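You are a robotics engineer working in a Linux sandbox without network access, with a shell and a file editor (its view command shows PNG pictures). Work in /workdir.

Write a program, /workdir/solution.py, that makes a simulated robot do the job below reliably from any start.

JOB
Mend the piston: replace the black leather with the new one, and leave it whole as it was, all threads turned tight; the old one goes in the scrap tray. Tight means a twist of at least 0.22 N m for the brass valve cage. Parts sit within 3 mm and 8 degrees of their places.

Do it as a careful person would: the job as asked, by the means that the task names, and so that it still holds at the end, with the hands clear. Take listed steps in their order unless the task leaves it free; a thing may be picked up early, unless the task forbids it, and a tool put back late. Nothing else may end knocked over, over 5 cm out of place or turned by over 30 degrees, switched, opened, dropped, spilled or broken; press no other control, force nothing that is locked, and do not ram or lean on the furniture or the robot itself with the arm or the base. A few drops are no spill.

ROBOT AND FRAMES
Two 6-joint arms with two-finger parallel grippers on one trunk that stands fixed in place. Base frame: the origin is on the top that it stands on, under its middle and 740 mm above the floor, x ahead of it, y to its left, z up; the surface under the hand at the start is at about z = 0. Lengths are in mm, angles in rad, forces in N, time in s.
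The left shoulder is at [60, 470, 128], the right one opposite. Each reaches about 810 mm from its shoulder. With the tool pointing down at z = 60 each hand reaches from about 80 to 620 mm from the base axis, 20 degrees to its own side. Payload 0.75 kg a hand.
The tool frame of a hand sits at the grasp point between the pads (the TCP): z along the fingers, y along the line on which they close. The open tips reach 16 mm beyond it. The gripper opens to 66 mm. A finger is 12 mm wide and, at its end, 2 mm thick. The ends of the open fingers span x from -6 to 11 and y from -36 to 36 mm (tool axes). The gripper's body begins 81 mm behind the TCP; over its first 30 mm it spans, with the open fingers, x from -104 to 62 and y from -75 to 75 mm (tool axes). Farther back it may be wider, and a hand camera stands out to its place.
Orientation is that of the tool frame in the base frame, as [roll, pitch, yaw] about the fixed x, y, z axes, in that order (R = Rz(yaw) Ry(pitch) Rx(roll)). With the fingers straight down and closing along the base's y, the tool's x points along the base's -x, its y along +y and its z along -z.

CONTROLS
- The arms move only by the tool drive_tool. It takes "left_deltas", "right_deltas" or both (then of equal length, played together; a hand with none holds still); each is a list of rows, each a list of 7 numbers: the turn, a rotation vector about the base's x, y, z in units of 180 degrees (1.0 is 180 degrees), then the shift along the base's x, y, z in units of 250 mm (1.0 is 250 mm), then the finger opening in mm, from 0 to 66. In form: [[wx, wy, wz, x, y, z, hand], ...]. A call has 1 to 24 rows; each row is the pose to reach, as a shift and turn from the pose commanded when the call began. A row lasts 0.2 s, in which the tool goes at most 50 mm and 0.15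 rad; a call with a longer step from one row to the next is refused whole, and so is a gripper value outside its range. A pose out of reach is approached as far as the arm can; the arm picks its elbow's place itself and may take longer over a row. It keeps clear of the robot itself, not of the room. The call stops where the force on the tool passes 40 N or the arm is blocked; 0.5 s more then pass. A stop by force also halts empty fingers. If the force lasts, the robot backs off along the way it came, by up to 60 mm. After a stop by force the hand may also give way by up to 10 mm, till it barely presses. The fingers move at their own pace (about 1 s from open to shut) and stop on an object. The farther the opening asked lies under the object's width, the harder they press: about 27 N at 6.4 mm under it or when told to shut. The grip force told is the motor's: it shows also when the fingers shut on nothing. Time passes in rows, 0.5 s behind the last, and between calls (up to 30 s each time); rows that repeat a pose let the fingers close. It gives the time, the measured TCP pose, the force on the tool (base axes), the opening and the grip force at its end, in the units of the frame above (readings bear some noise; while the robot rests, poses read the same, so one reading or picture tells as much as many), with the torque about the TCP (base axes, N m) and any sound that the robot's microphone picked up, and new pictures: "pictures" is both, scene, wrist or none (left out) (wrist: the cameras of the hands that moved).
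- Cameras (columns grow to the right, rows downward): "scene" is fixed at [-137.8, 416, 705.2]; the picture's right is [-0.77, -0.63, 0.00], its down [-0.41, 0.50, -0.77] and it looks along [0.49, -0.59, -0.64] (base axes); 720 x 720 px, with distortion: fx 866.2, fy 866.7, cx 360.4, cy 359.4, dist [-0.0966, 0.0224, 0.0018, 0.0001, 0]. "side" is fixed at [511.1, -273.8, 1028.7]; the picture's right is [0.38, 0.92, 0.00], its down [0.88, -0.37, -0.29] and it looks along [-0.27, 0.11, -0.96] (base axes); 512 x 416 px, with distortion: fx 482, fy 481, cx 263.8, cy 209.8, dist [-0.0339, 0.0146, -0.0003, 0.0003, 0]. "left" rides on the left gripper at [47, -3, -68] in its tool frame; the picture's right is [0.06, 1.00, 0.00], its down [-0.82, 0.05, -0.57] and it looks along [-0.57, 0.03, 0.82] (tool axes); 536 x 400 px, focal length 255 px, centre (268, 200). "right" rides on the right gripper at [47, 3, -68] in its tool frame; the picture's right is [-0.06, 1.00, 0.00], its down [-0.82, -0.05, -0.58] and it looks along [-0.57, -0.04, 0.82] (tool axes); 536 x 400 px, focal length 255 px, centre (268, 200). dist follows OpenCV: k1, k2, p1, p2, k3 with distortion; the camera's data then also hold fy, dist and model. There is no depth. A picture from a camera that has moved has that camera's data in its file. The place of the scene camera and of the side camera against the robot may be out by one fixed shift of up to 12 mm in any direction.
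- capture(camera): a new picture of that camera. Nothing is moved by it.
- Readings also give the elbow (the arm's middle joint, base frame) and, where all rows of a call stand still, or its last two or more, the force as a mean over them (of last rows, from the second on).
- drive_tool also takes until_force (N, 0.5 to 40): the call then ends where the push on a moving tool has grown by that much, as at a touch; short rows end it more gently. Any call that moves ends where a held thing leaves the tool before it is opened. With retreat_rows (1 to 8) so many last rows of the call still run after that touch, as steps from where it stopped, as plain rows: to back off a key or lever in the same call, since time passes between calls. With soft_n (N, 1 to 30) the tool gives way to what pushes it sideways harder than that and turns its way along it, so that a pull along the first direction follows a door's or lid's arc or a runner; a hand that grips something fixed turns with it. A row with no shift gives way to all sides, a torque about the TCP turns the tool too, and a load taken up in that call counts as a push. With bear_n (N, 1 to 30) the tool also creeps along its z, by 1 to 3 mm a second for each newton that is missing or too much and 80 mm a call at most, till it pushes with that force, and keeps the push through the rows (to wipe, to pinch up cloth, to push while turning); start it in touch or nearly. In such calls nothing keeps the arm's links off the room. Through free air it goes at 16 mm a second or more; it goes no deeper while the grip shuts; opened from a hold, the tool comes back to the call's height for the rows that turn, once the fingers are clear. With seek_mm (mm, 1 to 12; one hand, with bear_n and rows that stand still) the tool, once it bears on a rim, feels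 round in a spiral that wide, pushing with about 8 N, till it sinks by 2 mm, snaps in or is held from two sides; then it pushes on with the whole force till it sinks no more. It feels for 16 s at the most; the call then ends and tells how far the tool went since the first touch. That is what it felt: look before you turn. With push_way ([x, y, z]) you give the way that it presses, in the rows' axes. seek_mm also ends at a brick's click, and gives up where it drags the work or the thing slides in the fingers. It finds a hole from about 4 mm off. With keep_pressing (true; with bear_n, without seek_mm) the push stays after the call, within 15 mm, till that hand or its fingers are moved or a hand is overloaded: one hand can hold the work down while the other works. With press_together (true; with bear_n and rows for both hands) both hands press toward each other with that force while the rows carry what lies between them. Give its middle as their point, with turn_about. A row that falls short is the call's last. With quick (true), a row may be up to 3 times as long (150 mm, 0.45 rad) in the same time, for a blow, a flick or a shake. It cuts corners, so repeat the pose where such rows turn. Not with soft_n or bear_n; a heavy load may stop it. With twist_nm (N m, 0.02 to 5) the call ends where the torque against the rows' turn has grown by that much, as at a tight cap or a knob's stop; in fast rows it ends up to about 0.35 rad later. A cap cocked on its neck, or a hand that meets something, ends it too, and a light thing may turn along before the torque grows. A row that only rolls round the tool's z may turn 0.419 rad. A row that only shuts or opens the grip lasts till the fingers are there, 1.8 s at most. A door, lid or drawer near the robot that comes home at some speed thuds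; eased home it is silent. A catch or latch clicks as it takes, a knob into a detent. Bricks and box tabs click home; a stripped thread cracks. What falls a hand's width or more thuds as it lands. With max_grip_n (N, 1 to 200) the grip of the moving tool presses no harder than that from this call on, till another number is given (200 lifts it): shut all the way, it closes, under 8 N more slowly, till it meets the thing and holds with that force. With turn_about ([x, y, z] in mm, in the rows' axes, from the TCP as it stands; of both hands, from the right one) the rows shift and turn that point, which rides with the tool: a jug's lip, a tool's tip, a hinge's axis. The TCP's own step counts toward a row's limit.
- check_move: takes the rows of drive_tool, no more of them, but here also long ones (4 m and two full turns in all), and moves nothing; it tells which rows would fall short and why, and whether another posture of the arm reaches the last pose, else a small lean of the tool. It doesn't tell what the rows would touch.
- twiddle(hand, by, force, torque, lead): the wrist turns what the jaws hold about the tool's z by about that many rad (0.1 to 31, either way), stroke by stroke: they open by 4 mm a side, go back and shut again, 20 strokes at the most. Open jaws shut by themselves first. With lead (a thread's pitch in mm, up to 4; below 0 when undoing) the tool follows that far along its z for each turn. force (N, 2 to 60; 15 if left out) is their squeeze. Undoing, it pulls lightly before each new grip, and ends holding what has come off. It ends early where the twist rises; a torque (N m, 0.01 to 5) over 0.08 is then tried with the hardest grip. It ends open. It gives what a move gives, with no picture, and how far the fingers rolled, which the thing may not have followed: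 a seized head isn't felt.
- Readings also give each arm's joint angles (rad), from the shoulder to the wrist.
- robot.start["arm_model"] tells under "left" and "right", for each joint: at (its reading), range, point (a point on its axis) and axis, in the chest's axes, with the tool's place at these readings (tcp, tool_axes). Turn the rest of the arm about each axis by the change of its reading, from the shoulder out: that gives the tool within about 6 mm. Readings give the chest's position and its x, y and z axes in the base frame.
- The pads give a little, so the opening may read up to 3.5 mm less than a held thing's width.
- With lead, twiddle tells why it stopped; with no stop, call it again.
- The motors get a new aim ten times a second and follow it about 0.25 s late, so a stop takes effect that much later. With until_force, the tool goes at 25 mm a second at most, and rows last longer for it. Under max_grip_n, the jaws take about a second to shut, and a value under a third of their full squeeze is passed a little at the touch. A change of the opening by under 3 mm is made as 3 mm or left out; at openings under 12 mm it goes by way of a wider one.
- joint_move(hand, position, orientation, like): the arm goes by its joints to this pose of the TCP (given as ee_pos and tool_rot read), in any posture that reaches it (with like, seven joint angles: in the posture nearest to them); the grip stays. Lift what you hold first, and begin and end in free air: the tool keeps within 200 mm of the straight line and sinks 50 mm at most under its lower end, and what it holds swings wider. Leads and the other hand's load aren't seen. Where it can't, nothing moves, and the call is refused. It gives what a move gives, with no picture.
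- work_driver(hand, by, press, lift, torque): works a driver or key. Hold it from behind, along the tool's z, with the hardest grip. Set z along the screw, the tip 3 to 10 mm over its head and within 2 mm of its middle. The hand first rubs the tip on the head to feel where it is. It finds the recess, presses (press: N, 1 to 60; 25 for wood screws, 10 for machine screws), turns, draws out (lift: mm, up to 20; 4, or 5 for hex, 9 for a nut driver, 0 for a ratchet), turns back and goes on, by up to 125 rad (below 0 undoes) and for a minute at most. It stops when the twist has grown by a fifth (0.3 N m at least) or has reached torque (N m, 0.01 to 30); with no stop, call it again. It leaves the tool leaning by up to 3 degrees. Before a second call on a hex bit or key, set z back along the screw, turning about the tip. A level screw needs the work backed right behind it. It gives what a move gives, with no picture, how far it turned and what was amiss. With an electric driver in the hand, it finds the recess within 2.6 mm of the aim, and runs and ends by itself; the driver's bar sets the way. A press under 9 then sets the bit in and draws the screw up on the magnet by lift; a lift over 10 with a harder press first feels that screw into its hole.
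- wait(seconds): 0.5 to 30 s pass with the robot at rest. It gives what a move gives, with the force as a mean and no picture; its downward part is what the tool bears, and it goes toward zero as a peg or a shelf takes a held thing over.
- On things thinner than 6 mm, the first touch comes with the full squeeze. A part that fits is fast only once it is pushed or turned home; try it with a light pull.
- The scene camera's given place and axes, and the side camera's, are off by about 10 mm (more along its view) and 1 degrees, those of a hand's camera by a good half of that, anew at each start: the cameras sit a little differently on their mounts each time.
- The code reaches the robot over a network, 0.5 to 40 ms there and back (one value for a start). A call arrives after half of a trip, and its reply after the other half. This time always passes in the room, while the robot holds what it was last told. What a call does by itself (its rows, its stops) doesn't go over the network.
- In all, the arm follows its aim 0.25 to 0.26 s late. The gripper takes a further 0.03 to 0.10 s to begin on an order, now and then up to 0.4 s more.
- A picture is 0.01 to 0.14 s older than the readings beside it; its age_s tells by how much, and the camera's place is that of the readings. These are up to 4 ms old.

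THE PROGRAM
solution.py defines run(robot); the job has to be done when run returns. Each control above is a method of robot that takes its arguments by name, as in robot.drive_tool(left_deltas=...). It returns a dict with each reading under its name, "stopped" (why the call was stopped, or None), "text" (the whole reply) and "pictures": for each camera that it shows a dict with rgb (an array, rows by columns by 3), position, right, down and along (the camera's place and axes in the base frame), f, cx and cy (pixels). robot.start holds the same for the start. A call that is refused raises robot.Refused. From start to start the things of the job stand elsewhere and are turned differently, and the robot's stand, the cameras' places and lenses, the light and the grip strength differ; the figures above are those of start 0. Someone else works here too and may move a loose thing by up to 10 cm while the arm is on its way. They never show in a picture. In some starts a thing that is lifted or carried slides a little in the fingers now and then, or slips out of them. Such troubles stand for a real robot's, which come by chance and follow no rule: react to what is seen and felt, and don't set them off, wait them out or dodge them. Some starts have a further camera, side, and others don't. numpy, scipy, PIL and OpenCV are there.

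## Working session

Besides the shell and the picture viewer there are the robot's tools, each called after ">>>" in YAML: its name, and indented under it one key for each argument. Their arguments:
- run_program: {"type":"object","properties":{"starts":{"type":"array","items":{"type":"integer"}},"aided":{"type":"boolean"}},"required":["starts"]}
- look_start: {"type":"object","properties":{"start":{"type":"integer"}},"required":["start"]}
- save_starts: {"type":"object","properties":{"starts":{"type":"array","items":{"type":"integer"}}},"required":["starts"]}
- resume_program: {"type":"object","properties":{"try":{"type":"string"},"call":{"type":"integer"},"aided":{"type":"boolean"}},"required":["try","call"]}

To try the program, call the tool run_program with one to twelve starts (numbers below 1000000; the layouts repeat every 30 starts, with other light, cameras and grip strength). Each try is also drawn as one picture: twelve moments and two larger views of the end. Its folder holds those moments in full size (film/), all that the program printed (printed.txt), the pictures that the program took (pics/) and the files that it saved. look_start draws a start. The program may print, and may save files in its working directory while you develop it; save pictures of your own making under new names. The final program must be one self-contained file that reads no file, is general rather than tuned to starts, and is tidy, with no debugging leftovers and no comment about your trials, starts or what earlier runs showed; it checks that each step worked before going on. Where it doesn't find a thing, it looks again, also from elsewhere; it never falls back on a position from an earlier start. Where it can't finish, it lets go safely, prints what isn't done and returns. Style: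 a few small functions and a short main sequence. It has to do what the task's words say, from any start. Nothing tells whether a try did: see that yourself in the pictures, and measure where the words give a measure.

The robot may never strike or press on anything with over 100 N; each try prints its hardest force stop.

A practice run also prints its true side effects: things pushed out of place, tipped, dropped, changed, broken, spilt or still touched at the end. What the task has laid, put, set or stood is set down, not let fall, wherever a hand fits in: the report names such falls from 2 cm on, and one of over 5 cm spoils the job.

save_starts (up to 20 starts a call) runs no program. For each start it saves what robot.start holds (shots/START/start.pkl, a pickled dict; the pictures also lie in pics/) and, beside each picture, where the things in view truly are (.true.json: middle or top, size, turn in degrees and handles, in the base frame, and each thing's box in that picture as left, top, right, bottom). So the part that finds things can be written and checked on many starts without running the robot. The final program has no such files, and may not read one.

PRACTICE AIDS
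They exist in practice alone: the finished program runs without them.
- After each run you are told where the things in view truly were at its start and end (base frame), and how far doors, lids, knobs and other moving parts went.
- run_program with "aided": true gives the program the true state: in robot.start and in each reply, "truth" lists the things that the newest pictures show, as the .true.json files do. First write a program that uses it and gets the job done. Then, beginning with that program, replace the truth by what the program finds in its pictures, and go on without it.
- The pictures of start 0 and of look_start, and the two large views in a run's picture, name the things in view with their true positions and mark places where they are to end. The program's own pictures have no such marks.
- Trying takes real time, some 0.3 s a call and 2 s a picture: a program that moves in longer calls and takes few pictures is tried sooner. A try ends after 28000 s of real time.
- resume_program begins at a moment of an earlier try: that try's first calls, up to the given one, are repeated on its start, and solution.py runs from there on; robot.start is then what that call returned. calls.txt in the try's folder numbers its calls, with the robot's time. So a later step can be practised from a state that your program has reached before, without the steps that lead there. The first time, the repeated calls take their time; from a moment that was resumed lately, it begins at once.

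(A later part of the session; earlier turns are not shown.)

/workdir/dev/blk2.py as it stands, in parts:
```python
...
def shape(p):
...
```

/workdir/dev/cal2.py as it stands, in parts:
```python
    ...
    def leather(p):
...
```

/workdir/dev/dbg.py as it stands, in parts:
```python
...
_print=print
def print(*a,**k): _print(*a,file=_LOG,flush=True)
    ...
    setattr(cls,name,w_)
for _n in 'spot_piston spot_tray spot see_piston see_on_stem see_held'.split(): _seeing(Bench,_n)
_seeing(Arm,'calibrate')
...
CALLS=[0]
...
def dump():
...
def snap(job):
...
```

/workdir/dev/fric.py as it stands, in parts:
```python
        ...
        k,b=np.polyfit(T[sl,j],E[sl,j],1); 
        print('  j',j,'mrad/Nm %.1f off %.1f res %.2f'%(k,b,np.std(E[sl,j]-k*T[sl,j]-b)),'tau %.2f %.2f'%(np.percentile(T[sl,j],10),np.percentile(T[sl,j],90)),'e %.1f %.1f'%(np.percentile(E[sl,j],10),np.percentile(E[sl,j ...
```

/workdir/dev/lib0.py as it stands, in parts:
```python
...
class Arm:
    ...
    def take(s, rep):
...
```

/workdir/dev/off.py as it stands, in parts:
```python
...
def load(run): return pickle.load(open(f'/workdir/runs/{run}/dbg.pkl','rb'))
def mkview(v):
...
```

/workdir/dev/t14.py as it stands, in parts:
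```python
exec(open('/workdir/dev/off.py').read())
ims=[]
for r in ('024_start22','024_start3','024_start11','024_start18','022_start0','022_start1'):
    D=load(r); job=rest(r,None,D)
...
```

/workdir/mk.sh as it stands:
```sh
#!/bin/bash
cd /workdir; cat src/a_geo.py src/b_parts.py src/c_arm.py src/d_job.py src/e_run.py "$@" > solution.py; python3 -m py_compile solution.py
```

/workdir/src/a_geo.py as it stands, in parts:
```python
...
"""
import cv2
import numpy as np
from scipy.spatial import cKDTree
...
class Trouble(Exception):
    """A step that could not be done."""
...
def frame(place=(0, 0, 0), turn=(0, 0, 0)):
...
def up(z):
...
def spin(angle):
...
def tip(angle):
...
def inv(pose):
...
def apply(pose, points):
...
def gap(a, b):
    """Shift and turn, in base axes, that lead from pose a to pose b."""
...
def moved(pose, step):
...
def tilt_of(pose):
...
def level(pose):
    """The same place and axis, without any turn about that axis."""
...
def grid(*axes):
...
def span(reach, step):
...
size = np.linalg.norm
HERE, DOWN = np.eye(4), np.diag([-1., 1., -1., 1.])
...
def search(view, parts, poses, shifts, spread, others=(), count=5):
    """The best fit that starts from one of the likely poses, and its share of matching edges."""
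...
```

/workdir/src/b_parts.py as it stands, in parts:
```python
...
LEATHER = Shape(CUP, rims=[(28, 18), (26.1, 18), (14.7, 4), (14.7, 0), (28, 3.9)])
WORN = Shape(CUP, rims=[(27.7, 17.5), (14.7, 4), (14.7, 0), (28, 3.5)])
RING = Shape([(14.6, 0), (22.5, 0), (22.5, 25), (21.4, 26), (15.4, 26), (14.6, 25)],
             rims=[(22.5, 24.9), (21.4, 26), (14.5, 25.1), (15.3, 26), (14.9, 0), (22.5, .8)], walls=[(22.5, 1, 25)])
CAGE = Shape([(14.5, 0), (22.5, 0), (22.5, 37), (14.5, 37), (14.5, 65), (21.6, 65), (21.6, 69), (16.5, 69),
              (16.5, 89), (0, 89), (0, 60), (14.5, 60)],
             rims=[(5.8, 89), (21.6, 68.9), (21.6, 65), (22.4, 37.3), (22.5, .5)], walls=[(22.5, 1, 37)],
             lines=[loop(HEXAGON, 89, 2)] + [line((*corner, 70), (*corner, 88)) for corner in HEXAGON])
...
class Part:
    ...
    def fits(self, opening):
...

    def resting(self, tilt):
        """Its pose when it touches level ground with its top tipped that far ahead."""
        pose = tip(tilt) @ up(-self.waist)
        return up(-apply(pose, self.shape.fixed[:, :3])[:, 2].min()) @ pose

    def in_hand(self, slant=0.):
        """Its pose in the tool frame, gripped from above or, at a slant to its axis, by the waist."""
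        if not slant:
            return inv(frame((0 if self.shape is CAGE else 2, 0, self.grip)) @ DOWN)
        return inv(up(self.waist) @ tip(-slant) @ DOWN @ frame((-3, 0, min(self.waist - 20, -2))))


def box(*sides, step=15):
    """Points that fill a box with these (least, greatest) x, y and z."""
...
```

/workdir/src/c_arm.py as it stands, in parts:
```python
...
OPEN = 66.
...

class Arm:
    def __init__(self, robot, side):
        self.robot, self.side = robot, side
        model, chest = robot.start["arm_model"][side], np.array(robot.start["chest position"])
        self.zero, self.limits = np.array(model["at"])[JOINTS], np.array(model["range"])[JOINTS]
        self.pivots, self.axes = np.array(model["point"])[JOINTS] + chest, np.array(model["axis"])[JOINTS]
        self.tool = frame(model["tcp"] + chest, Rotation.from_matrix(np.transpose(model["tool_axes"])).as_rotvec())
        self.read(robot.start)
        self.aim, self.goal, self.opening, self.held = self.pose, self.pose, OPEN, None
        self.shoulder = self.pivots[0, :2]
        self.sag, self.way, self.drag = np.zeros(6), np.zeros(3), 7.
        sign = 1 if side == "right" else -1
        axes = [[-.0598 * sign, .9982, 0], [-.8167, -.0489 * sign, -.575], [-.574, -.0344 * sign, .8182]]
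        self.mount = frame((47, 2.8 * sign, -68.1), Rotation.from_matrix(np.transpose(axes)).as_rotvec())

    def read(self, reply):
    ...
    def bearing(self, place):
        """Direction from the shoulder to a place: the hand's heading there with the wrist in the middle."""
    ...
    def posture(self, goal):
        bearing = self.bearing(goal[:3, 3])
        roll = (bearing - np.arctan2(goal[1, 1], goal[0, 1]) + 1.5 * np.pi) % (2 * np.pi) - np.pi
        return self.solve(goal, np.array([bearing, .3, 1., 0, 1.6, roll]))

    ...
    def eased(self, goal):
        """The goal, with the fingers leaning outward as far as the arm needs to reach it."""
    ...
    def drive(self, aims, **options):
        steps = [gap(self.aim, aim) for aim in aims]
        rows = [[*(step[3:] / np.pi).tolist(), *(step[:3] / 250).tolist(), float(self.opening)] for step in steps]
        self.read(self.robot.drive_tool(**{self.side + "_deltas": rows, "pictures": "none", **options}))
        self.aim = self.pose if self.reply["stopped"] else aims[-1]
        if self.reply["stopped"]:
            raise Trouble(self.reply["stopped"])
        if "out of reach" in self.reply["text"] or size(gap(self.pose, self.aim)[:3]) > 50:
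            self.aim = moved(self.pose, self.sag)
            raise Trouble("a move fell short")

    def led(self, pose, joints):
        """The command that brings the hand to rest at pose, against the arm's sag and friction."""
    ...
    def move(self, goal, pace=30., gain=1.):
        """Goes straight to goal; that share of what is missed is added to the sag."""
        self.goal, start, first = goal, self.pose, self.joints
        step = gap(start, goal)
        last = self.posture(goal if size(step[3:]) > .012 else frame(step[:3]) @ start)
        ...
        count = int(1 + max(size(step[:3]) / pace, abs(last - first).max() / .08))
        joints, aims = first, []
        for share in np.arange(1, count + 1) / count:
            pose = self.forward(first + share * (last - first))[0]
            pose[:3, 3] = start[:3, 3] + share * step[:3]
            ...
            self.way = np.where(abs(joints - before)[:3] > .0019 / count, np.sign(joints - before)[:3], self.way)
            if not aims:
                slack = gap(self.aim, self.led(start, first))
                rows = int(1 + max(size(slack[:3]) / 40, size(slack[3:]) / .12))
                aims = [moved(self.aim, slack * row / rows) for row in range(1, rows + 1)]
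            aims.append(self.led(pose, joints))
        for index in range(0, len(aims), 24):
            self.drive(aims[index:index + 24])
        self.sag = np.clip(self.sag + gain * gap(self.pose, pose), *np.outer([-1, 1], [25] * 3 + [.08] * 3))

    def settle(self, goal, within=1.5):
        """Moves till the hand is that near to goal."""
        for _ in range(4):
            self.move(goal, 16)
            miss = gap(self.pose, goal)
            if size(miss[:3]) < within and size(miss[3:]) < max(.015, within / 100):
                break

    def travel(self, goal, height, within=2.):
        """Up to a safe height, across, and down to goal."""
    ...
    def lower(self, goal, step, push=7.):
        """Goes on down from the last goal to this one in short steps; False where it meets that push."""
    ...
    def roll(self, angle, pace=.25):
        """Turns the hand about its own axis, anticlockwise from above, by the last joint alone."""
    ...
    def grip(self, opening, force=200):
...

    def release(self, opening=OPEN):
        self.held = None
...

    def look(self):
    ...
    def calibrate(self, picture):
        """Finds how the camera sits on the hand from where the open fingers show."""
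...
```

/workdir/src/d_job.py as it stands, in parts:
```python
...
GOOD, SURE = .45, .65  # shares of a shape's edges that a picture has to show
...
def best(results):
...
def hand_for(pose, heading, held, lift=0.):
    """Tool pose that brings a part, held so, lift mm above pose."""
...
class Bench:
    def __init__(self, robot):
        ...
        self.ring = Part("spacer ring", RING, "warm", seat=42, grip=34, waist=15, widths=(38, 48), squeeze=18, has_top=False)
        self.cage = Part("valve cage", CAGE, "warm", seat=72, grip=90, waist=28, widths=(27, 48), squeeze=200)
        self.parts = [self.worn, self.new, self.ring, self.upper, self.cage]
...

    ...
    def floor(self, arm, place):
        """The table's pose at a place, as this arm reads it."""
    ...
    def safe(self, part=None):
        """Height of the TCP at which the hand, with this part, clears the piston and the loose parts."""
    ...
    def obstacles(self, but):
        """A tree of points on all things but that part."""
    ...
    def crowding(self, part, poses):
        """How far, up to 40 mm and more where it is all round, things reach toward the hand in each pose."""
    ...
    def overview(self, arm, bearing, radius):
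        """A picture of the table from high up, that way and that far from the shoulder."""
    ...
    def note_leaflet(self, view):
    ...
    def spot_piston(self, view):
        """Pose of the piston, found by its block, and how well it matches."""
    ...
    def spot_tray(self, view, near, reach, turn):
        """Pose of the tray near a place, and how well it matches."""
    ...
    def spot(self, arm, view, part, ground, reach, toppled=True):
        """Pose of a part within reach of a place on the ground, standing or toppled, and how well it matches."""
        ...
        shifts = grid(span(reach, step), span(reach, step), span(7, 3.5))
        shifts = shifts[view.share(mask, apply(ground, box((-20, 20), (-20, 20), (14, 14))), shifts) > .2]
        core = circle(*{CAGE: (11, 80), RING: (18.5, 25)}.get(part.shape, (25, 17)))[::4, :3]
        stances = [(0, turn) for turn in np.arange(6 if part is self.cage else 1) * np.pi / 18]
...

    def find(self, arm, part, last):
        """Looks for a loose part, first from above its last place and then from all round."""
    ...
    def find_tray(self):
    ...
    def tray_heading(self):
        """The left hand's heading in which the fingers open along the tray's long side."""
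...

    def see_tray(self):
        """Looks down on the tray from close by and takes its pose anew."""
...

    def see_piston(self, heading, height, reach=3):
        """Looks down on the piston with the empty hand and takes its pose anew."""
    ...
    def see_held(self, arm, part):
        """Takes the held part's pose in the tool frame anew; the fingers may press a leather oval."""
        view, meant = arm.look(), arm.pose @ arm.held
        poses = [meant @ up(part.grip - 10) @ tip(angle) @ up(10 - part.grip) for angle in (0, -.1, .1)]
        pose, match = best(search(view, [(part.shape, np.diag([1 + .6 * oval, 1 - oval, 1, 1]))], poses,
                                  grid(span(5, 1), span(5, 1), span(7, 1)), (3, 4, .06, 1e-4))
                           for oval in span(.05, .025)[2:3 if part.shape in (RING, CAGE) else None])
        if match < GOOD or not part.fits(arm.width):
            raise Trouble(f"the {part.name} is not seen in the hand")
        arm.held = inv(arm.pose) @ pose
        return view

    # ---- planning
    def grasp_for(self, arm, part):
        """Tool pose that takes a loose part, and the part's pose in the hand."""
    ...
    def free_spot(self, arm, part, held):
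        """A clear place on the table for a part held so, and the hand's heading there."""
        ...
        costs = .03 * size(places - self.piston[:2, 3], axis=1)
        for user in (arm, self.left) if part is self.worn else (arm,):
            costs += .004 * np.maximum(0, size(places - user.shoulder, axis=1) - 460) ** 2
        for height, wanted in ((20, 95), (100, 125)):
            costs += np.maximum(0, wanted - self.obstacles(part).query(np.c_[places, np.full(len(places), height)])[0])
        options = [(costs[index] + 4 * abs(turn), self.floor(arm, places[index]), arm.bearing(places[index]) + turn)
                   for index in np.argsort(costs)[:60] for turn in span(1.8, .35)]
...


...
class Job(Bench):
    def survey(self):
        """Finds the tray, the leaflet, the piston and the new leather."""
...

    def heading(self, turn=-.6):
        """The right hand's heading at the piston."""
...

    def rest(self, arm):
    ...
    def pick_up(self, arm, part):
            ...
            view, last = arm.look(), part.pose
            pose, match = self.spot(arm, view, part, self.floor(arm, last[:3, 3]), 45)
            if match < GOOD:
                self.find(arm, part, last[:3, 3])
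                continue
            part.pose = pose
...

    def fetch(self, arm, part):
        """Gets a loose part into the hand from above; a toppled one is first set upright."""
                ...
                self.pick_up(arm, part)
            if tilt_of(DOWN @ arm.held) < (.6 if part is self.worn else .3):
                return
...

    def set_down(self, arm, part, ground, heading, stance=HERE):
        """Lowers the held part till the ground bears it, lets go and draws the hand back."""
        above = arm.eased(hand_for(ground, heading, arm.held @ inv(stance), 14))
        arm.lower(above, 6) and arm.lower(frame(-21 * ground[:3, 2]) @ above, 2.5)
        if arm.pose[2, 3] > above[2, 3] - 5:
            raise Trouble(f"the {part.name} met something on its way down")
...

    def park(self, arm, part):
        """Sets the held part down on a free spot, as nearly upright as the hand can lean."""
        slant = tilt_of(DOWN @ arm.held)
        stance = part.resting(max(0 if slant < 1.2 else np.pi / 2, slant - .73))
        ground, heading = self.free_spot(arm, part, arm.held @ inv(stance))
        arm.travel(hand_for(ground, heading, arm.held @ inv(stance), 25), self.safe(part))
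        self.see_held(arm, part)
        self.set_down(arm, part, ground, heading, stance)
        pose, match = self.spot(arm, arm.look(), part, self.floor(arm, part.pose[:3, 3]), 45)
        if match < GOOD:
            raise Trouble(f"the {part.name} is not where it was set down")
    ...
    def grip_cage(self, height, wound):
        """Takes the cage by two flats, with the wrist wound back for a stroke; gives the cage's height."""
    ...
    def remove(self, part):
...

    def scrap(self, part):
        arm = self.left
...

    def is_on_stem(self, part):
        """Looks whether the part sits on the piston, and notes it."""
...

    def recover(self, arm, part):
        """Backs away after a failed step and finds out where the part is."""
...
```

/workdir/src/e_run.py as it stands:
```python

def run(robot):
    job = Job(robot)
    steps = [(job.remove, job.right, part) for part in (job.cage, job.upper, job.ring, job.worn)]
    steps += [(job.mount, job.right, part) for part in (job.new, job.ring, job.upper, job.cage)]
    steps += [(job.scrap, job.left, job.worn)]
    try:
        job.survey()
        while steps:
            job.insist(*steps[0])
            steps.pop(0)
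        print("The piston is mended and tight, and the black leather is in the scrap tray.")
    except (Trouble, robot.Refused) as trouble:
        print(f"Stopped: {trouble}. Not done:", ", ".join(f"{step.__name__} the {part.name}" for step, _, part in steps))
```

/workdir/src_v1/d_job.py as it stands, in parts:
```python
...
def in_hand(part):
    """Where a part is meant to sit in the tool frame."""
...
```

View /workdir/pics/s.jpg

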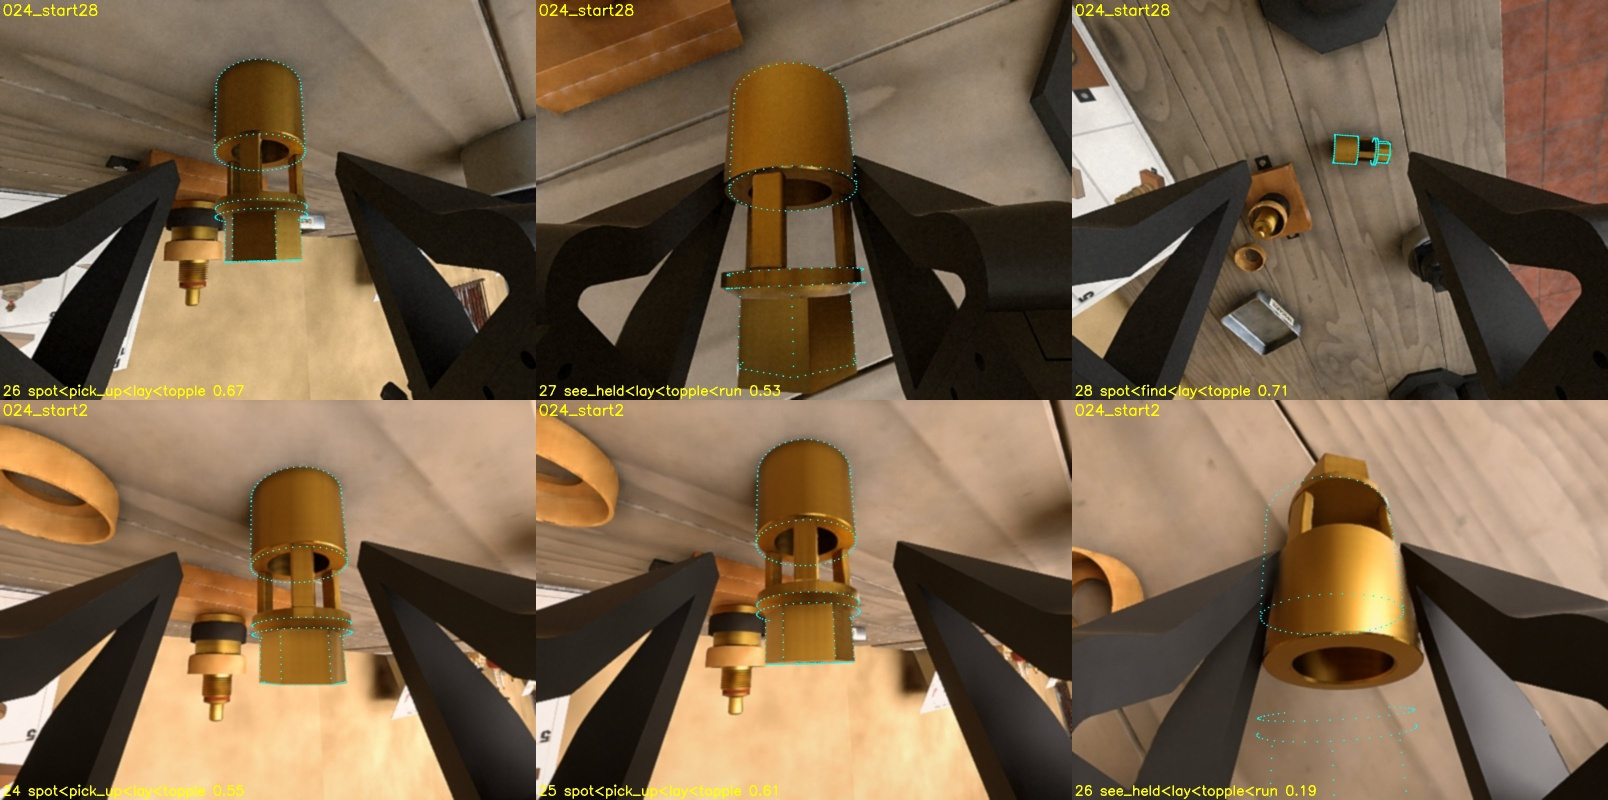

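View /workdir/pics/l.png

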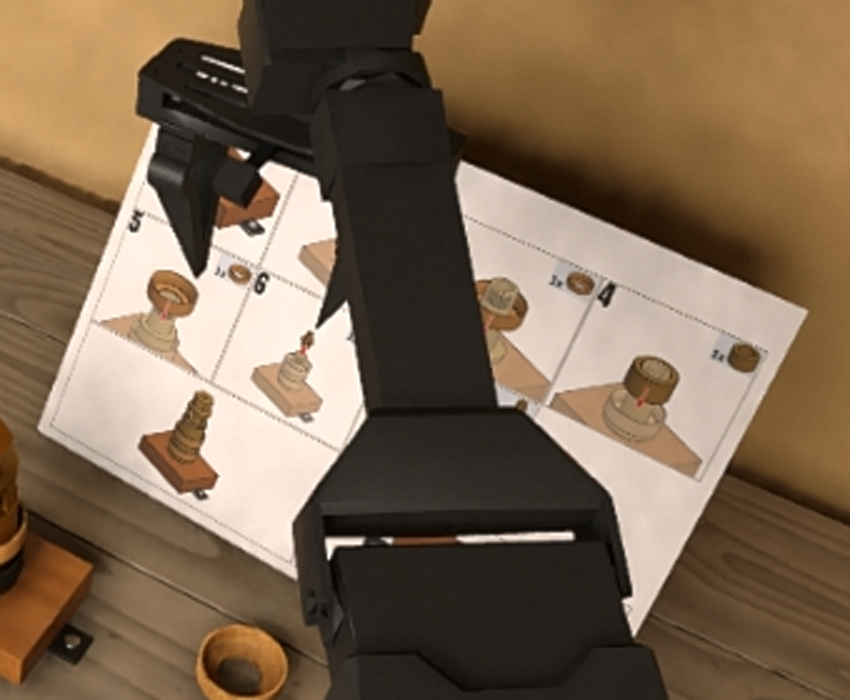

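```bash
cd /workdir && cp -r src src_v2 && python3 - <<'E'
import re
def sub(path, old, new):
    s=open(path).read(); assert s.count(old)==1,(path,s.count(old),old); open(path,'w').write(s.replace(old,new))
A,B,C,D,R=['src/'+f for f in 'a_geo.py b_parts.py c_arm.py d_job.py e_run.py'.split()]
sub(A,"import cv2\n","from contextlib import suppress\n\nimport cv2\n")
# parts
sub(B,"pose = tip(tilt) @ up(-self.waist)","pose = tip(tilt) @ frame(-self.shape.middle)")
sub(B,"frame((-3, 0, min(self.waist - 20, -2))))","frame((-3, 0, -8)))")
# arm
sub(C,'''        sign = 1 if side == "right" else -1
        axes = [[-.0598 * sign, .9982, 0], [-.8167, -.0489 * sign, -.575], [-.574, -.0344 * sign, .8182]]
''','''        sign = self.mirror = 1 if side == "right" else -1
        axes = [[-.0598 * sign, .9982, 0], [-.8167, -.0489 * sign, -.575], [-.574, -.0344 * sign, .8182]]
''')
sub(C,"np.array([bearing, .3, 1., 0, 1.6, roll])","np.array([self.mirror * bearing, .3, 1., 0, 1.6, self.mirror * roll])")
sub(C,'''        joints, aims = first, []
        for share in np.arange(1, count + 1) / count:
''','''        joints, aims = first, [self.aim]
        for share in np.arange(1, count + 1) / count:
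''')
sub(C,'''            if not aims:
                slack = gap(self.aim, self.led(start, first))
                rows = int(1 + max(size(slack[:3]) / 40, size(slack[3:]) / .12))
                aims = [moved(self.aim, slack * row / rows) for row in range(1, rows + 1)]
            aims.append(self.led(pose, joints))
        for index in range(0, len(aims), 24):
''','''            if len(aims) == 1:
                aims += rows_between(aims[-1], self.led(start, first))
            aims += rows_between(aims[-1], self.led(pose, joints))
        for index in range(1, len(aims), 24):
''')
sub(C,'''class Arm:
''','''def rows_between(start, end):
    """Poses that lead from start to end in steps that one row may take."""
    step = gap(start, end)
    count = int(1 + max(size(step[:3]) / 45, size(step[3:]) / .135))
    return [moved(start, step * row / count) for row in range(1, count + 1)]


class Arm:
''')
sub(C,'''        self.read(self.robot.drive_tool(**{self.side + "_deltas": rows, "pictures": "none", **options}))
''','''        try:
            self.read(self.robot.drive_tool(**{self.side + "_deltas": rows, "pictures": "none", **options}))
        except self.robot.Refused as refusal:
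            raise Trouble(refusal) from refusal
''')
# job
sub(D,"seat=72, grip=90, waist=28,","seat=72, grip=90, waist=82,")
sub(D,'''        shifts = shifts[view.share(mask, apply(ground, box((-20, 20), (-20, 20), (14, 14))), shifts) > .2]
''','''        shifts = shifts[self.robot_bulk.query(ground[:3, 3] + shifts, distance_upper_bound=20)[0] > 20]
        shifts = shifts[view.share(mask, apply(ground, box((-20, 20), (-20, 20), (14, 14))), shifts) > .2]
''') if 0 else None
sub(D,'''        for _ in range(4):
            self.left.travel(level(self.tray) @ spin(self.tray_heading()) @ frame((-10, 0, 150)) @ DOWN, self.safe(self.worn), 5)
            view, last = self.left.look(), self.tray
''','''        for back in (32, 55, 20, 32, 75):
            above = level(self.tray) @ spin(self.tray_heading()) @ frame((-back, 0, 155)) @ DOWN
            self.left.travel(above, self.safe(self.worn), 5)
            view, last = self.left.look(), self.tray
''')
sub(D,'''        view, meant = arm.look(), arm.pose @ arm.held
        poses = [meant @ up(part.grip - 10) @ tip(angle) @ up(10 - part.grip) for angle in (0, -.1, .1)]
        pose, match = best(search(view, [(part.shape, np.diag([1 + .6 * oval, 1 - oval, 1, 1]))], poses,
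                                  grid(span(5, 1), span(5, 1), span(7, 1)), (3, 4, .06, 1e-4))
                           for oval in span(.05, .025)[2:3 if part.shape in (RING, CAGE) else None])
        if match < GOOD or not part.fits(arm.width):
            raise Trouble(f"the {part.name} is not seen in the hand")
        arm.held = inv(arm.pose) @ pose
        return view
''','''        view, results = arm.look(), []
        for swings in (span(.11, .1), span(1.65, .1)) if part.fits(arm.width) else ():
            poses = [arm.pose @ up(10) @ tip(swing) @ up(-10) @ arm.held for swing in swings]
            results += [search(view, [(part.shape, np.diag([1 + .6 * oval, 1 - oval, 1, 1]))], poses,
                               grid(span(5, 1), span(5, 1), span(7, 1)), (3, 4, .06, 1e-4))
                        for oval in ((0,) if part.shape in (RING, CAGE) else (0, .025, .05))]
            if best(results)[1] > GOOD + .1:
                break
        if best(results)[1] < GOOD:
            raise Trouble(f"the {part.name} is not seen in the hand")
        arm.held = inv(arm.pose) @ best(results)[0]

    def is_in_tray(self, part):
        view = self.see_tray()
        shifts = grid(span(44, 1.5), span(30, 1.5), span(6, 3)) @ self.tray[:3, :3].T
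        return search(view, [(part.shape, HERE)], [self.tray @ up(4)], shifts, (5, 6, .1, .1))[1] > GOOD + .05
''')
sub(D,'''"""Takes the held part's pose in the tool frame anew; the fingers may press a leather oval."""''','''"""Takes the held part's pose in the tool frame anew: it may have swung, and a leather may be pressed oval."""''')
sub(D,'''        for user in (arm, self.left) if part is self.worn else (arm,):
            costs += .004 * np.maximum(0, size(places - user.shoulder, axis=1) - 460) ** 2
''','''        for user in (arm, self.left) if part is self.worn else (arm,):
            costs += .004 * np.maximum(0, size(places - user.shoulder, axis=1) - 460) ** 2
        if part is not self.worn and self.worn in self.stack:
            costs += .3 * np.maximum(0, 620 - size(places - self.left.shoulder, axis=1))
''')
sub(D,'''            pose, match = self.spot(arm, view, part, self.floor(arm, last[:3, 3]), 45)
            if match < GOOD:
                self.find(arm, part, last[:3, 3])
''','''            pose, match = self.spot(arm, view, part, self.floor(arm, part.place()), 45)
            if match < GOOD:
                self.find(arm, part, part.place())
''')
sub(B,'''    def resting(self, tilt):''','''    def place(self):
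        return apply(self.pose, self.shape.middle)

    def resting(self, tilt):''')
sub(D,'''        arm.lower(above, 6) and arm.lower(frame(-21 * ground[:3, 2]) @ above, 2.5)
''','''        if arm.lower(above, 6):
            arm.lower(frame(-21 * ground[:3, 2]) @ above, 2.5)
''')
sub(D,'''        slant = tilt_of(DOWN @ arm.held)
        stance = part.resting(max(0 if slant < 1.2 else np.pi / 2, slant - .73))
''','''        if arm.slant() > .3:
            arm.move(arm.eased(up(max(0, 130 - arm.pose[2, 3])) @ arm.pose), 8)
            self.see_held(arm, part)
        stance = part.resting(max(0 if arm.slant() < 1.2 else np.pi / 2, arm.slant() - .73))
''')
sub(D,"if tilt_of(DOWN @ arm.held) < (.6 if part is self.worn else .3):","if arm.slant() < (.6 if part is self.worn else .3):")
sub(C,'''    def release(self, opening=OPEN):''','''    def slant(self):
        """Angle between the fingers and the axis of the part that they hold."""
        return tilt_of(DOWN @ self.held)

    def release(self, opening=OPEN):''')
sub(D,"part, self.floor(arm, part.pose[:3, 3]), 45)","part, self.floor(arm, part.place()), 45)")
sub(D,'''            self.see_held(arm, part)
            axis =''','''            self.see_held(arm, part)
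            if arm.slant() > .3:
                raise Trouble(f"the {part.name} hangs askew")
            axis =''')
s=open(D).read()
i=s.index("    def scrap(self, part):"); j=s.index("    def is_on_stem")
s=s[:i]+'''    def hand_on(self, part):
        """Sets the part down anew where both arms reach it."""
        self.fetch(self.right, part)
        self.park(self.right, part)

    def scrap(self, part):
        arm = self.left
        if arm.held is None:
            if size(part.place()[:2] - arm.shoulder) > 560 and size(part.place()[:2] - self.right.shoulder) < 560:
                self.rest(arm)
                self.insist(self.hand_on, self.right, part)
            self.rest(self.right)
            if self.is_in_tray(part):
                return self.rest(arm)
            self.find(arm, part, part.place())
        self.fetch(arm, part)
        self.see_tray()
        arm.settle(arm.eased(hand_for(self.tray, self.tray_heading(), arm.held, 45)), 3)
        self.see_held(arm, part)
        self.set_down(arm, part, self.tray @ up(4), self.tray_heading())
        if not self.is_in_tray(part):
            raise Trouble(f"the {part.name} is not seen in the tray")
        self.rest(arm)

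    # ---- when a step has failed

'''+s[j:]
i=s.index("    def recover(self, arm, part):")
s=s[:i]+'''    def back_off(self, arm, part):
        arm.move(arm.eased(arm.pose @ up(-np.clip(self.safe(part) - arm.pose[2, 3], 0, 110))), 8)

    def recover(self, arm, part):
        """Backs away and finds out where the part is."""
        last = arm.pose[:3, 3] if part.pose is None else part.place()
        if arm.held is None or part in self.stack or not part.fits(arm.grip(0, part.squeeze)):
            arm.release()
        self.back_off(arm, part)
        if arm.held is None:
            part.pose = None
            near = part in self.stack or (arm is self.right and size(last[:2] - self.piston[:2, 3]) < 80)
            if not (near and self.is_on_stem(part)):
                self.find(arm, part, last)

    def insist(self, step, arm, part):
        for attempt in range(7):
            try:
                if attempt:
                    self.recover(arm, part)
                return step(part)
            except Trouble as trouble:
                print(f"Setback: {trouble}.")
        raise Trouble(f"every try with the {part.name} failed")

    def let_go(self, arm, part):
        """Sets down what the hand still holds, on a free spot or else straight below, and draws it back."""
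        with suppress(Trouble):
            if arm.held is not None and part not in self.stack:
                self.park(arm, part)
        with suppress(Trouble):
            if arm.held is not None:
                arm.move(arm.pose)
                arm.lower(up(15 - arm.pose[2, 3]) @ arm.pose, 3)
        with suppress(Trouble):
            arm.release()
            self.back_off(arm, part)
'''
i=s.index("    def survey(self):"); j=s.index("    def heading(self, turn")
s=s[:i]+'''    def find_piston(self):
        """Looks round till the piston shows, checks it from close by, and gives the pictures taken."""
        views, results = [], []
        for place in [(.5, 250), (1., 260), (.75, 350), (1.25, 340), (.1, 250), (1.5, 250), (.75, 220), (.4, 340)]:
            views.append(self.overview(self.right, *place))
            self.note_leaflet(views[-1])
            results.append(self.spot_piston(views[-1]))
            if len(views) > 2 and best(results)[1] > GOOD + .1 * (len(views) < 6):
                self.piston, results = best(results)[0], []
                with suppress(Trouble):
                    self.see_piston(self.heading(), 250, 24)
                    self.see_piston(self.heading(), 195, 5)
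                    return views
        raise Trouble("the piston was not found")

    def survey(self):
        """Finds the tray, the leaflet, the piston and the new leather."""
        for arm in (self.left, self.right):
            if not arm.calibrate(arm.robot.start["pictures"][arm.side]):
                self.overview(arm, arm.bearing(arm.pose[:3, 3]), 250)
                arm.calibrate(arm.reply["pictures"][arm.side])
        self.find_tray()
        self.rest(self.left)
        views = self.find_piston()
        ground = self.floor(self.right, np.array([230., -200]))
        self.new.pose, match = best(self.spot(self.right, view, self.new, ground, 330, False) for view in views)
        if match < SURE - .1:
            self.find(self.right, self.new, self.piston[:3, 3])

'''+s[j:]
open(D,'w').write(s)
open(R,'w').write('''

def run(robot):
    job = Job(robot)
    steps = [(job.remove, job.right, part) for part in (job.cage, job.upper, job.ring, job.worn)]
    steps += [(job.mount, job.right, part) for part in (job.new, job.ring, job.upper, job.cage)]
    steps += [(job.scrap, job.left, job.worn)]
    try:
        job.survey()
        while steps:
            job.insist(*steps[0])
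            steps.pop(0)
        print("The piston is mended and tight, and the black leather is in the scrap tray.")
    except Trouble as trouble:
        print(f"Stopped: {trouble}. Not done:", ", ".join(f"{step.__name__} the {part.name}" for step, _, part in steps))
        for arm in (job.left, job.right):
            job.let_go(arm, steps[0][2])
''')
E
cat > dev/t15.py <<'E'
exec(open('/workdir/dev/off.py').read())
for r in ('024_start22','024_start3','024_start11','024_start18'):
    D=load(r); job=rest(r,None,D)
    vs=[(i,v) for i,v in enumerate(D['views']) if v['who'].startswith('see_tray') and v['width']>60]
    for i,v in (vs[0],vs[-1]):
        w=mkview(v); job.left.held=None
        job.tray,m=job.spot_tray(w,job.tray,110,.55); t=time.time()
        shifts = grid(span(44, 1.5), span(30, 1.5), span(6, 3)) @ job.tray[:3, :3].T
        p,m2=search(w, [(WORN, HERE)], [job.tray @ up(4)], shifts, (5, 6, .1, .1))
        print(r,i,'%.2f %.2f'%(m,m2),(inv(job.tray)@p)[:3,3],'%.1fs'%(time.time()-t))
print(CAGE.middle,RING.middle,LEATHER.middle)
E
python3 dev/t15.py
```

```text
024_start22 50 0.87 0.15 [-43.65  32.     9.97] 0.2s
024_start22 62 0.89 0.70 [3.34 8.74 6.78] 0.2s
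024_start3 55 0.86 0.22 [-48.65  33.19   5.46] 0.2s
024_start3 61 0.83 0.75 [ 3.12 -5.27 10.15] 0.2s
024_start11 51 0.83 0.22 [43.21 32.14  6.11] 0.2s
024_start11 56 0.83 0.65 [-0.54 -5.31  6.53] 0.2s
024_start18 52 0.91 0.20 [45.1  31.3   8.79] 0.2s
024_start18 66 0.83 0.72 [-3.87  3.28 11.3 ] 0.2s
[ 0.    0.   58.56] [ 0.    0.   17.12] [0.   0.   9.79]
```

```bash
cd /workdir && python3 - <<'E'
def sub(path, old, new):
    s=open(path).read(); assert s.count(old)==1,(path,s.count(old),old); open(path,'w').write(s.replace(old,new))
D='src/d_job.py'
sub(D,'''        view = self.see_tray()
        shifts = grid(span(44, 1.5), span(30, 1.5), span(6, 3)) @ self.tray[:3, :3].T
        return search(view, [(part.shape, HERE)], [self.tray @ up(4)], shifts, (5, 6, .1, .1))[1] > GOOD + .05
''','''        """Looks whether the part lies in the tray, and notes it."""
        view = self.see_tray()
        shifts = grid(span(44, 1.5), span(30, 1.5), span(6, 3)) @ self.tray[:3, :3].T
        pose, match = search(view, [(part.shape, HERE)], [self.tray @ up(4)], shifts, (5, 6, .1, .1))
        if match > GOOD:
            part.pose = pose
        return match > GOOD
''')
sub(D,'''            if not (near and self.is_on_stem(part)):
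                self.find(arm, part, last)
''','''            if not (self.is_in_tray(part) if arm is self.left else near and self.is_on_stem(part)):
                self.find(arm, part, last)
''')
sub(D,"near = part in self.stack or (arm is self.right and size(last[:2] - self.piston[:2, 3]) < 80)","near = part in self.stack or size(last[:2] - self.piston[:2, 3]) < 80")
sub('dev/dbg.py',"'spot_piston spot_tray spot see_piston see_on_stem see_held'","'spot_piston spot_tray spot see_piston see_on_stem see_held is_in_tray'")
E
cat > dev/x1.py <<'E'

_run=run
START=int(os.getcwd().split('start')[-1])
def truth(a,name): return [(t['centre'],t['tilt']) for t in a.reply.get('truth') or [] if t['name']==name and 'centre' in t]
def knock(job,part,rng):
    """practice: pushes the standing cage over"""
    a=job.right; p=part.pose[:3,3]; tree=job.obstacles(part)
    ways=[w for w in rng.permutation(16)*np.pi/8 if all(tree.query(p+[k*np.cos(w),k*np.sin(w),z])[0]>r for k,z,r in ((90,20,60),(-45,100,60)))]
    w=ways[0]; d=np.array([np.cos(w),np.sin(w),0]); b=a.bearing(p); h=b+(w-b+np.pi/2)%np.pi-np.pi/2
    a.grip(14); g=frame(p-40*d+[0,0,90],(0,0,h))@DOWN
    a.travel(g,job.safe()); a.move(frame(62*d)@g,8); a.move(up(100)@a.pose); a.release()
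    print('KNOCKED',CALLS[0]); snap(job); job.find(a,part,p); print('TRUTH',truth(a,'brass valve cage'))
def strip(job):
    a=job.right; print('STRIP TEST',CALLS[0]); job.grip_cage(72,np.pi/2); T=[]
    for i in range(70):
        a.roll(-.02); T.append(a.torque[2])
        if T[-1]>1.6: break
    print(T); a.roll(.05); a.release(); a.move(up(60)@a.pose)
def topple(robot):
    job=Job(robot); job.survey(); a=job.right; part=job.cage; rng=np.random.default_rng(START)
    job.insist(job.remove,a,part)
    for i in range(2):
        knock(job,part,rng)
        job.insist(lambda p: job.fetch(a,p),a,part); print('FETCHED'); job.park(a,part)
    job.insist(job.mount,a,part); strip(job)
def run(robot):
    import traceback
    try: MODES.get(START,_run)(robot)
    except Exception: print(traceback.format_exc())
    finally: dump(); _print(open('log.txt').read()[-150:])
MODES={5:topple,28:topple,2:topple}
E
./mk.sh dev/dbg.py dev/x1.py && cat > dev/t16.py <<'E'
exec(open('/workdir/dev/off.py').read())
import json
job=rest('024_start13',0)
for s in range(30):
    T=json.load(open(glob.glob(f'/workdir/shots/{s}/pics/*scene*.true.json')[0]))['things']
    allT=sum([json.load(open(f))['things'] for f in glob.glob(f'/workdir/shots/{s}/pics/*.true.json')],[])
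    g=lambda n,c=lambda t:1:[t for t in allT if t['name']==n and c(t)][0]
    try:
        b=g('piston body'); n=g('new leather',lambda t:t['centre'][2]<20); tr=g('scrap tray',lambda t:'top' in t); lf=g('piston leaflet')
    except IndexError: print(s,'?'); continue
    job.piston=frame((*b['centre'][:2],0)); job.tray=frame((*tr['top'][:2],0),(0,0,np.radians(tr['yaw']+90)))
    L=frame((*lf['centre'][:2],0),(0,0,np.radians(lf['yaw']))); job.leaflet=np.vstack([apply(L,box((-210,210),(-96+.35*z,96),(z,z))) for z in range(10,270,20)])
    for p in job.parts: p.pose=None
    job.new.pose=frame((*n['centre'][:2],0)); job.stack=[job.worn,job.ring,job.upper,job.cage]; out=[]
    for p in (job.cage,job.upper,job.ring,job.worn):
        job.stack.remove(p); gr,h=job.free_spot(job.right,p,p.in_hand()); c=job.crowding(p,[hand_for(gr,h,p.in_hand())])[0]; p.pose=gr
        out.append('(%4.0f,%4.0f) r%3.0f c%2.0f'%(*gr[:2,3],size(gr[:2,3]-job.right.shoulder),c))
    job.stack=[job.new,job.ring,job.upper,job.cage]
    for p in job.stack: p.pose=None
    gp,_=job.grasp_for(job.left,job.worn)
    print(s,b['centre'][:2],*out,'left r%.0f c%.0f'%(size(job.worn.pose[:2,3]-job.left.shoulder),job.crowding(job.worn,[gp])[0]))
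E
python3 dev/t16.py
```

```text
0 [295.0, -120.0] ( 230,-290) r248 c 0 ( 305,-425) r249 c 0 ( 365,-290) r354 c 6 ( 170,  10) r492 c 3 left r473 c5
1 [295.0, -120.0] ( 140,-155) r325 c 0 ( 290,-395) r242 c 0 ( 320,-290) r316 c 6 ( 170,  10) r492 c 3 left r473 c5
2 [295.0, -120.0] ( 305,-335) r280 c 0 ( 140,-140) r340 c 1 ( 305,-470) r245 c 1 ( 185,  25) r511 c 0 left r462 c0
3 [245.0, -70.0] (  95,-155) r317 c 0 ( 275,-335) r254 c 0 ( 305,-470) r245 c 8 ( 155,  70) r548 c 4 left r411 c8
4 [345.0, -70.0] ( 185,-140) r353 c 0 ( 335,-365) r294 c 0 (  80,-230) r241 c 0 ( 185,  10) r496 c 0 left r477 c0
5 [295.0, -120.0] ( 185,-260) r244 c 0 ( 290,-365) r253 c 0 ( 350,-470) r290 c 1 ( 170,  -5) r478 c 9 left r488 c5
6 [345.0, -170.0] ( 185,-170) r325 c 0 ( 350,-470) r290 c 0 ( 230, -35) r467 c 1 ( 170,  55) r536 c 0 left r429 c0
7 [345.0, -170.0] ( 185,-155) r339 c 0 ( 290,-395) r242 c 0 (  80,-230) r241 c 7 ( 170,  -5) r478 c 6 left r488 c3
8 [295.0, -120.0] ( 290,-305) r283 c 0 (  80,-230) r241 c 0 ( 155, -80) r401 c 3 ( 155,  10) r489 c31 left r470 c28
9 [295.0, -170.0] ( 140,-155) r325 c 0 ( 290,-365) r253 c 0 ( 185, -20) r467 c 1 ( 155,  70) r548 c 4 left r411 c3
10 [295.0, -170.0] ( 140,-155) r325 c 0 ( 290,-350) r259 c 0 ( 305,-470) r245 c 0 ( 155, -35) r445 c26 left r514 c16
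11 [195.0, -120.0] (  80,-215) r256 c 0 ( 215,-275) r249 c27 ( 290,  10) r532 c 0 ( 170,  55) r536 c 0 left r429 c0
12 [295.0, -170.0] ( 275,-350) r246 c 0 (  80,-230) r241 c 0 ( 200, -20) r471 c 0 ( 320,  10) r546 c 0 left r528 c0
13 [245.0, -170.0] (  95,-215) r257 c 0 ( 335, -20) r527 c 0 ( 185,  -5) r481 c 0 ( 260,  40) r548 c 4 left r474 c0
14 [345.0, -170.0] ( 185,-170) r325 c 0 ( 365,-365) r322 c 0 ( 305,-470) r245 c 0 ( 185,  -5) r481 c 0 left r491 c0
15 [345.0, -70.0] ( 275,-230) r322 c 0 ( 140,-185) r296 c 0 ( 290,-380) r247 c 0 ( 185,  25) r511 c 0 left r462 c0
16 [345.0, -120.0] ( 350,-305) r334 c 0 (  80,-215) r256 c 0 ( 350,-455) r290 c 0 ( 185,  -5) r481 c 0 left r491 c0
17 [295.0, -120.0] ( 185,-260) r244 c 0 ( 290,-395) r242 c 0 (  80,-170) r301 c 0 ( 155, -20) r460 c22 left r499 c20
18 [345.0, -120.0] ( 260,-275) r279 c 0 ( 350,-395) r299 c 0 (  80,-230) r241 c 0 ( 185,  -5) r481 c 0 left r491 c0
19 [345.0, -170.0] ( 185,-170) r325 c 0 ( 305,-455) r245 c 0 ( 245,-305) r248 c 0 ( 185,  -5) r481 c 0 left r491 c0
20 [245.0, -170.0] (  95,-215) r257 c 0 ( 410,-170) r461 c 0 ( 380, -50) r528 c 0 ( 185,  -5) r481 c 0 left r491 c0
21 [295.0, -120.0] ( 140,-155) r325 c 0 ( 290,-380) r247 c 0 ( 350,-470) r290 c 0 ( 170,  -5) r478 c 6 left r488 c5
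22 [345.0, -120.0] ( 260,-275) r279 c 0 ( 365,-380) r318 c 0 ( 185, -50) r438 c 0 ( 260,  40) r548 c 0 left r474 c0
23 [295.0, -120.0] ( 305,-305) r295 c 0 (  95,-215) r257 c 0 ( 155, -95) r387 c 4 ( 185,  25) r511 c 0 left r462 c0
24 [345.0, -170.0] ( 185,-170) r325 c 0 ( 305,-470) r245 c 0 ( 230,-290) r248 c 9 ( 185,  10) r496 c 0 left r477 c0
25 [345.0, -170.0] ( 185,-170) r325 c 0 ( 335,-350) r300 c 0 ( 380,-470) r320 c 0 ( 185,  -5) r481 c 0 left r491 c0
26 [295.0, -120.0] ( 140,-155) r325 c 0 ( 290,-380) r247 c 0 ( 350,-470) r290 c 0 ( 170, -20) r463 c 7 left r502 c7
27 [345.0, -170.0] ( 185,-170) r325 c 0 ( 305,-470) r245 c 0 ( 245,-305) r248 c 0 ( 185,  -5) r481 c 0 left r491 c0
28 [245.0, -170.0] (  95,-215) r257 c 0 ( 275,-350) r246 c 0 ( 305,-470) r245 c 0 ( 185,  -5) r481 c 0 left r491 c0
29 [295.0, -120.0] ( 140,-155) r325 c 0 ( 305,-290) r304 c 5 ( 305,-425) r249 c 3 ( 155, -35) r445 c26 left r514 c16
```

```bash
cd /workdir && python3 - <<'E'
import cv2,json,numpy as np,pickle
ims=[]
for s in range(30):
    p=pickle.load(open(f'shots/{s}/start.pkl','rb'))['pictures']['scene']
    im=p['rgb'][...,::-1].copy(); R=np.array([p['right'],p['down'],p['along']],float)
    pts=np.array([[80,-470,0],[440,-470,0],[440,60,0],[80,60,0]],float); l=(pts-p['position'])@R.T; uv=l[:,:2]/l[:,2:]*p['f']+[p['cx'],p['cy']]
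    cv2.polylines(im,[uv.astype(np.int32)],True,(0,255,255),3); cv2.putText(im,str(s),(10,60),0,2,(255,255,255),4); ims.append(cv2.resize(im,(260,260),interpolation=cv2.INTER_AREA))
cv2.imwrite('pics/s.jpg',np.vstack([np.hstack(ims[i:i+6]) for i in range(0,30,6)]))
E
```

```text
(no output)
```

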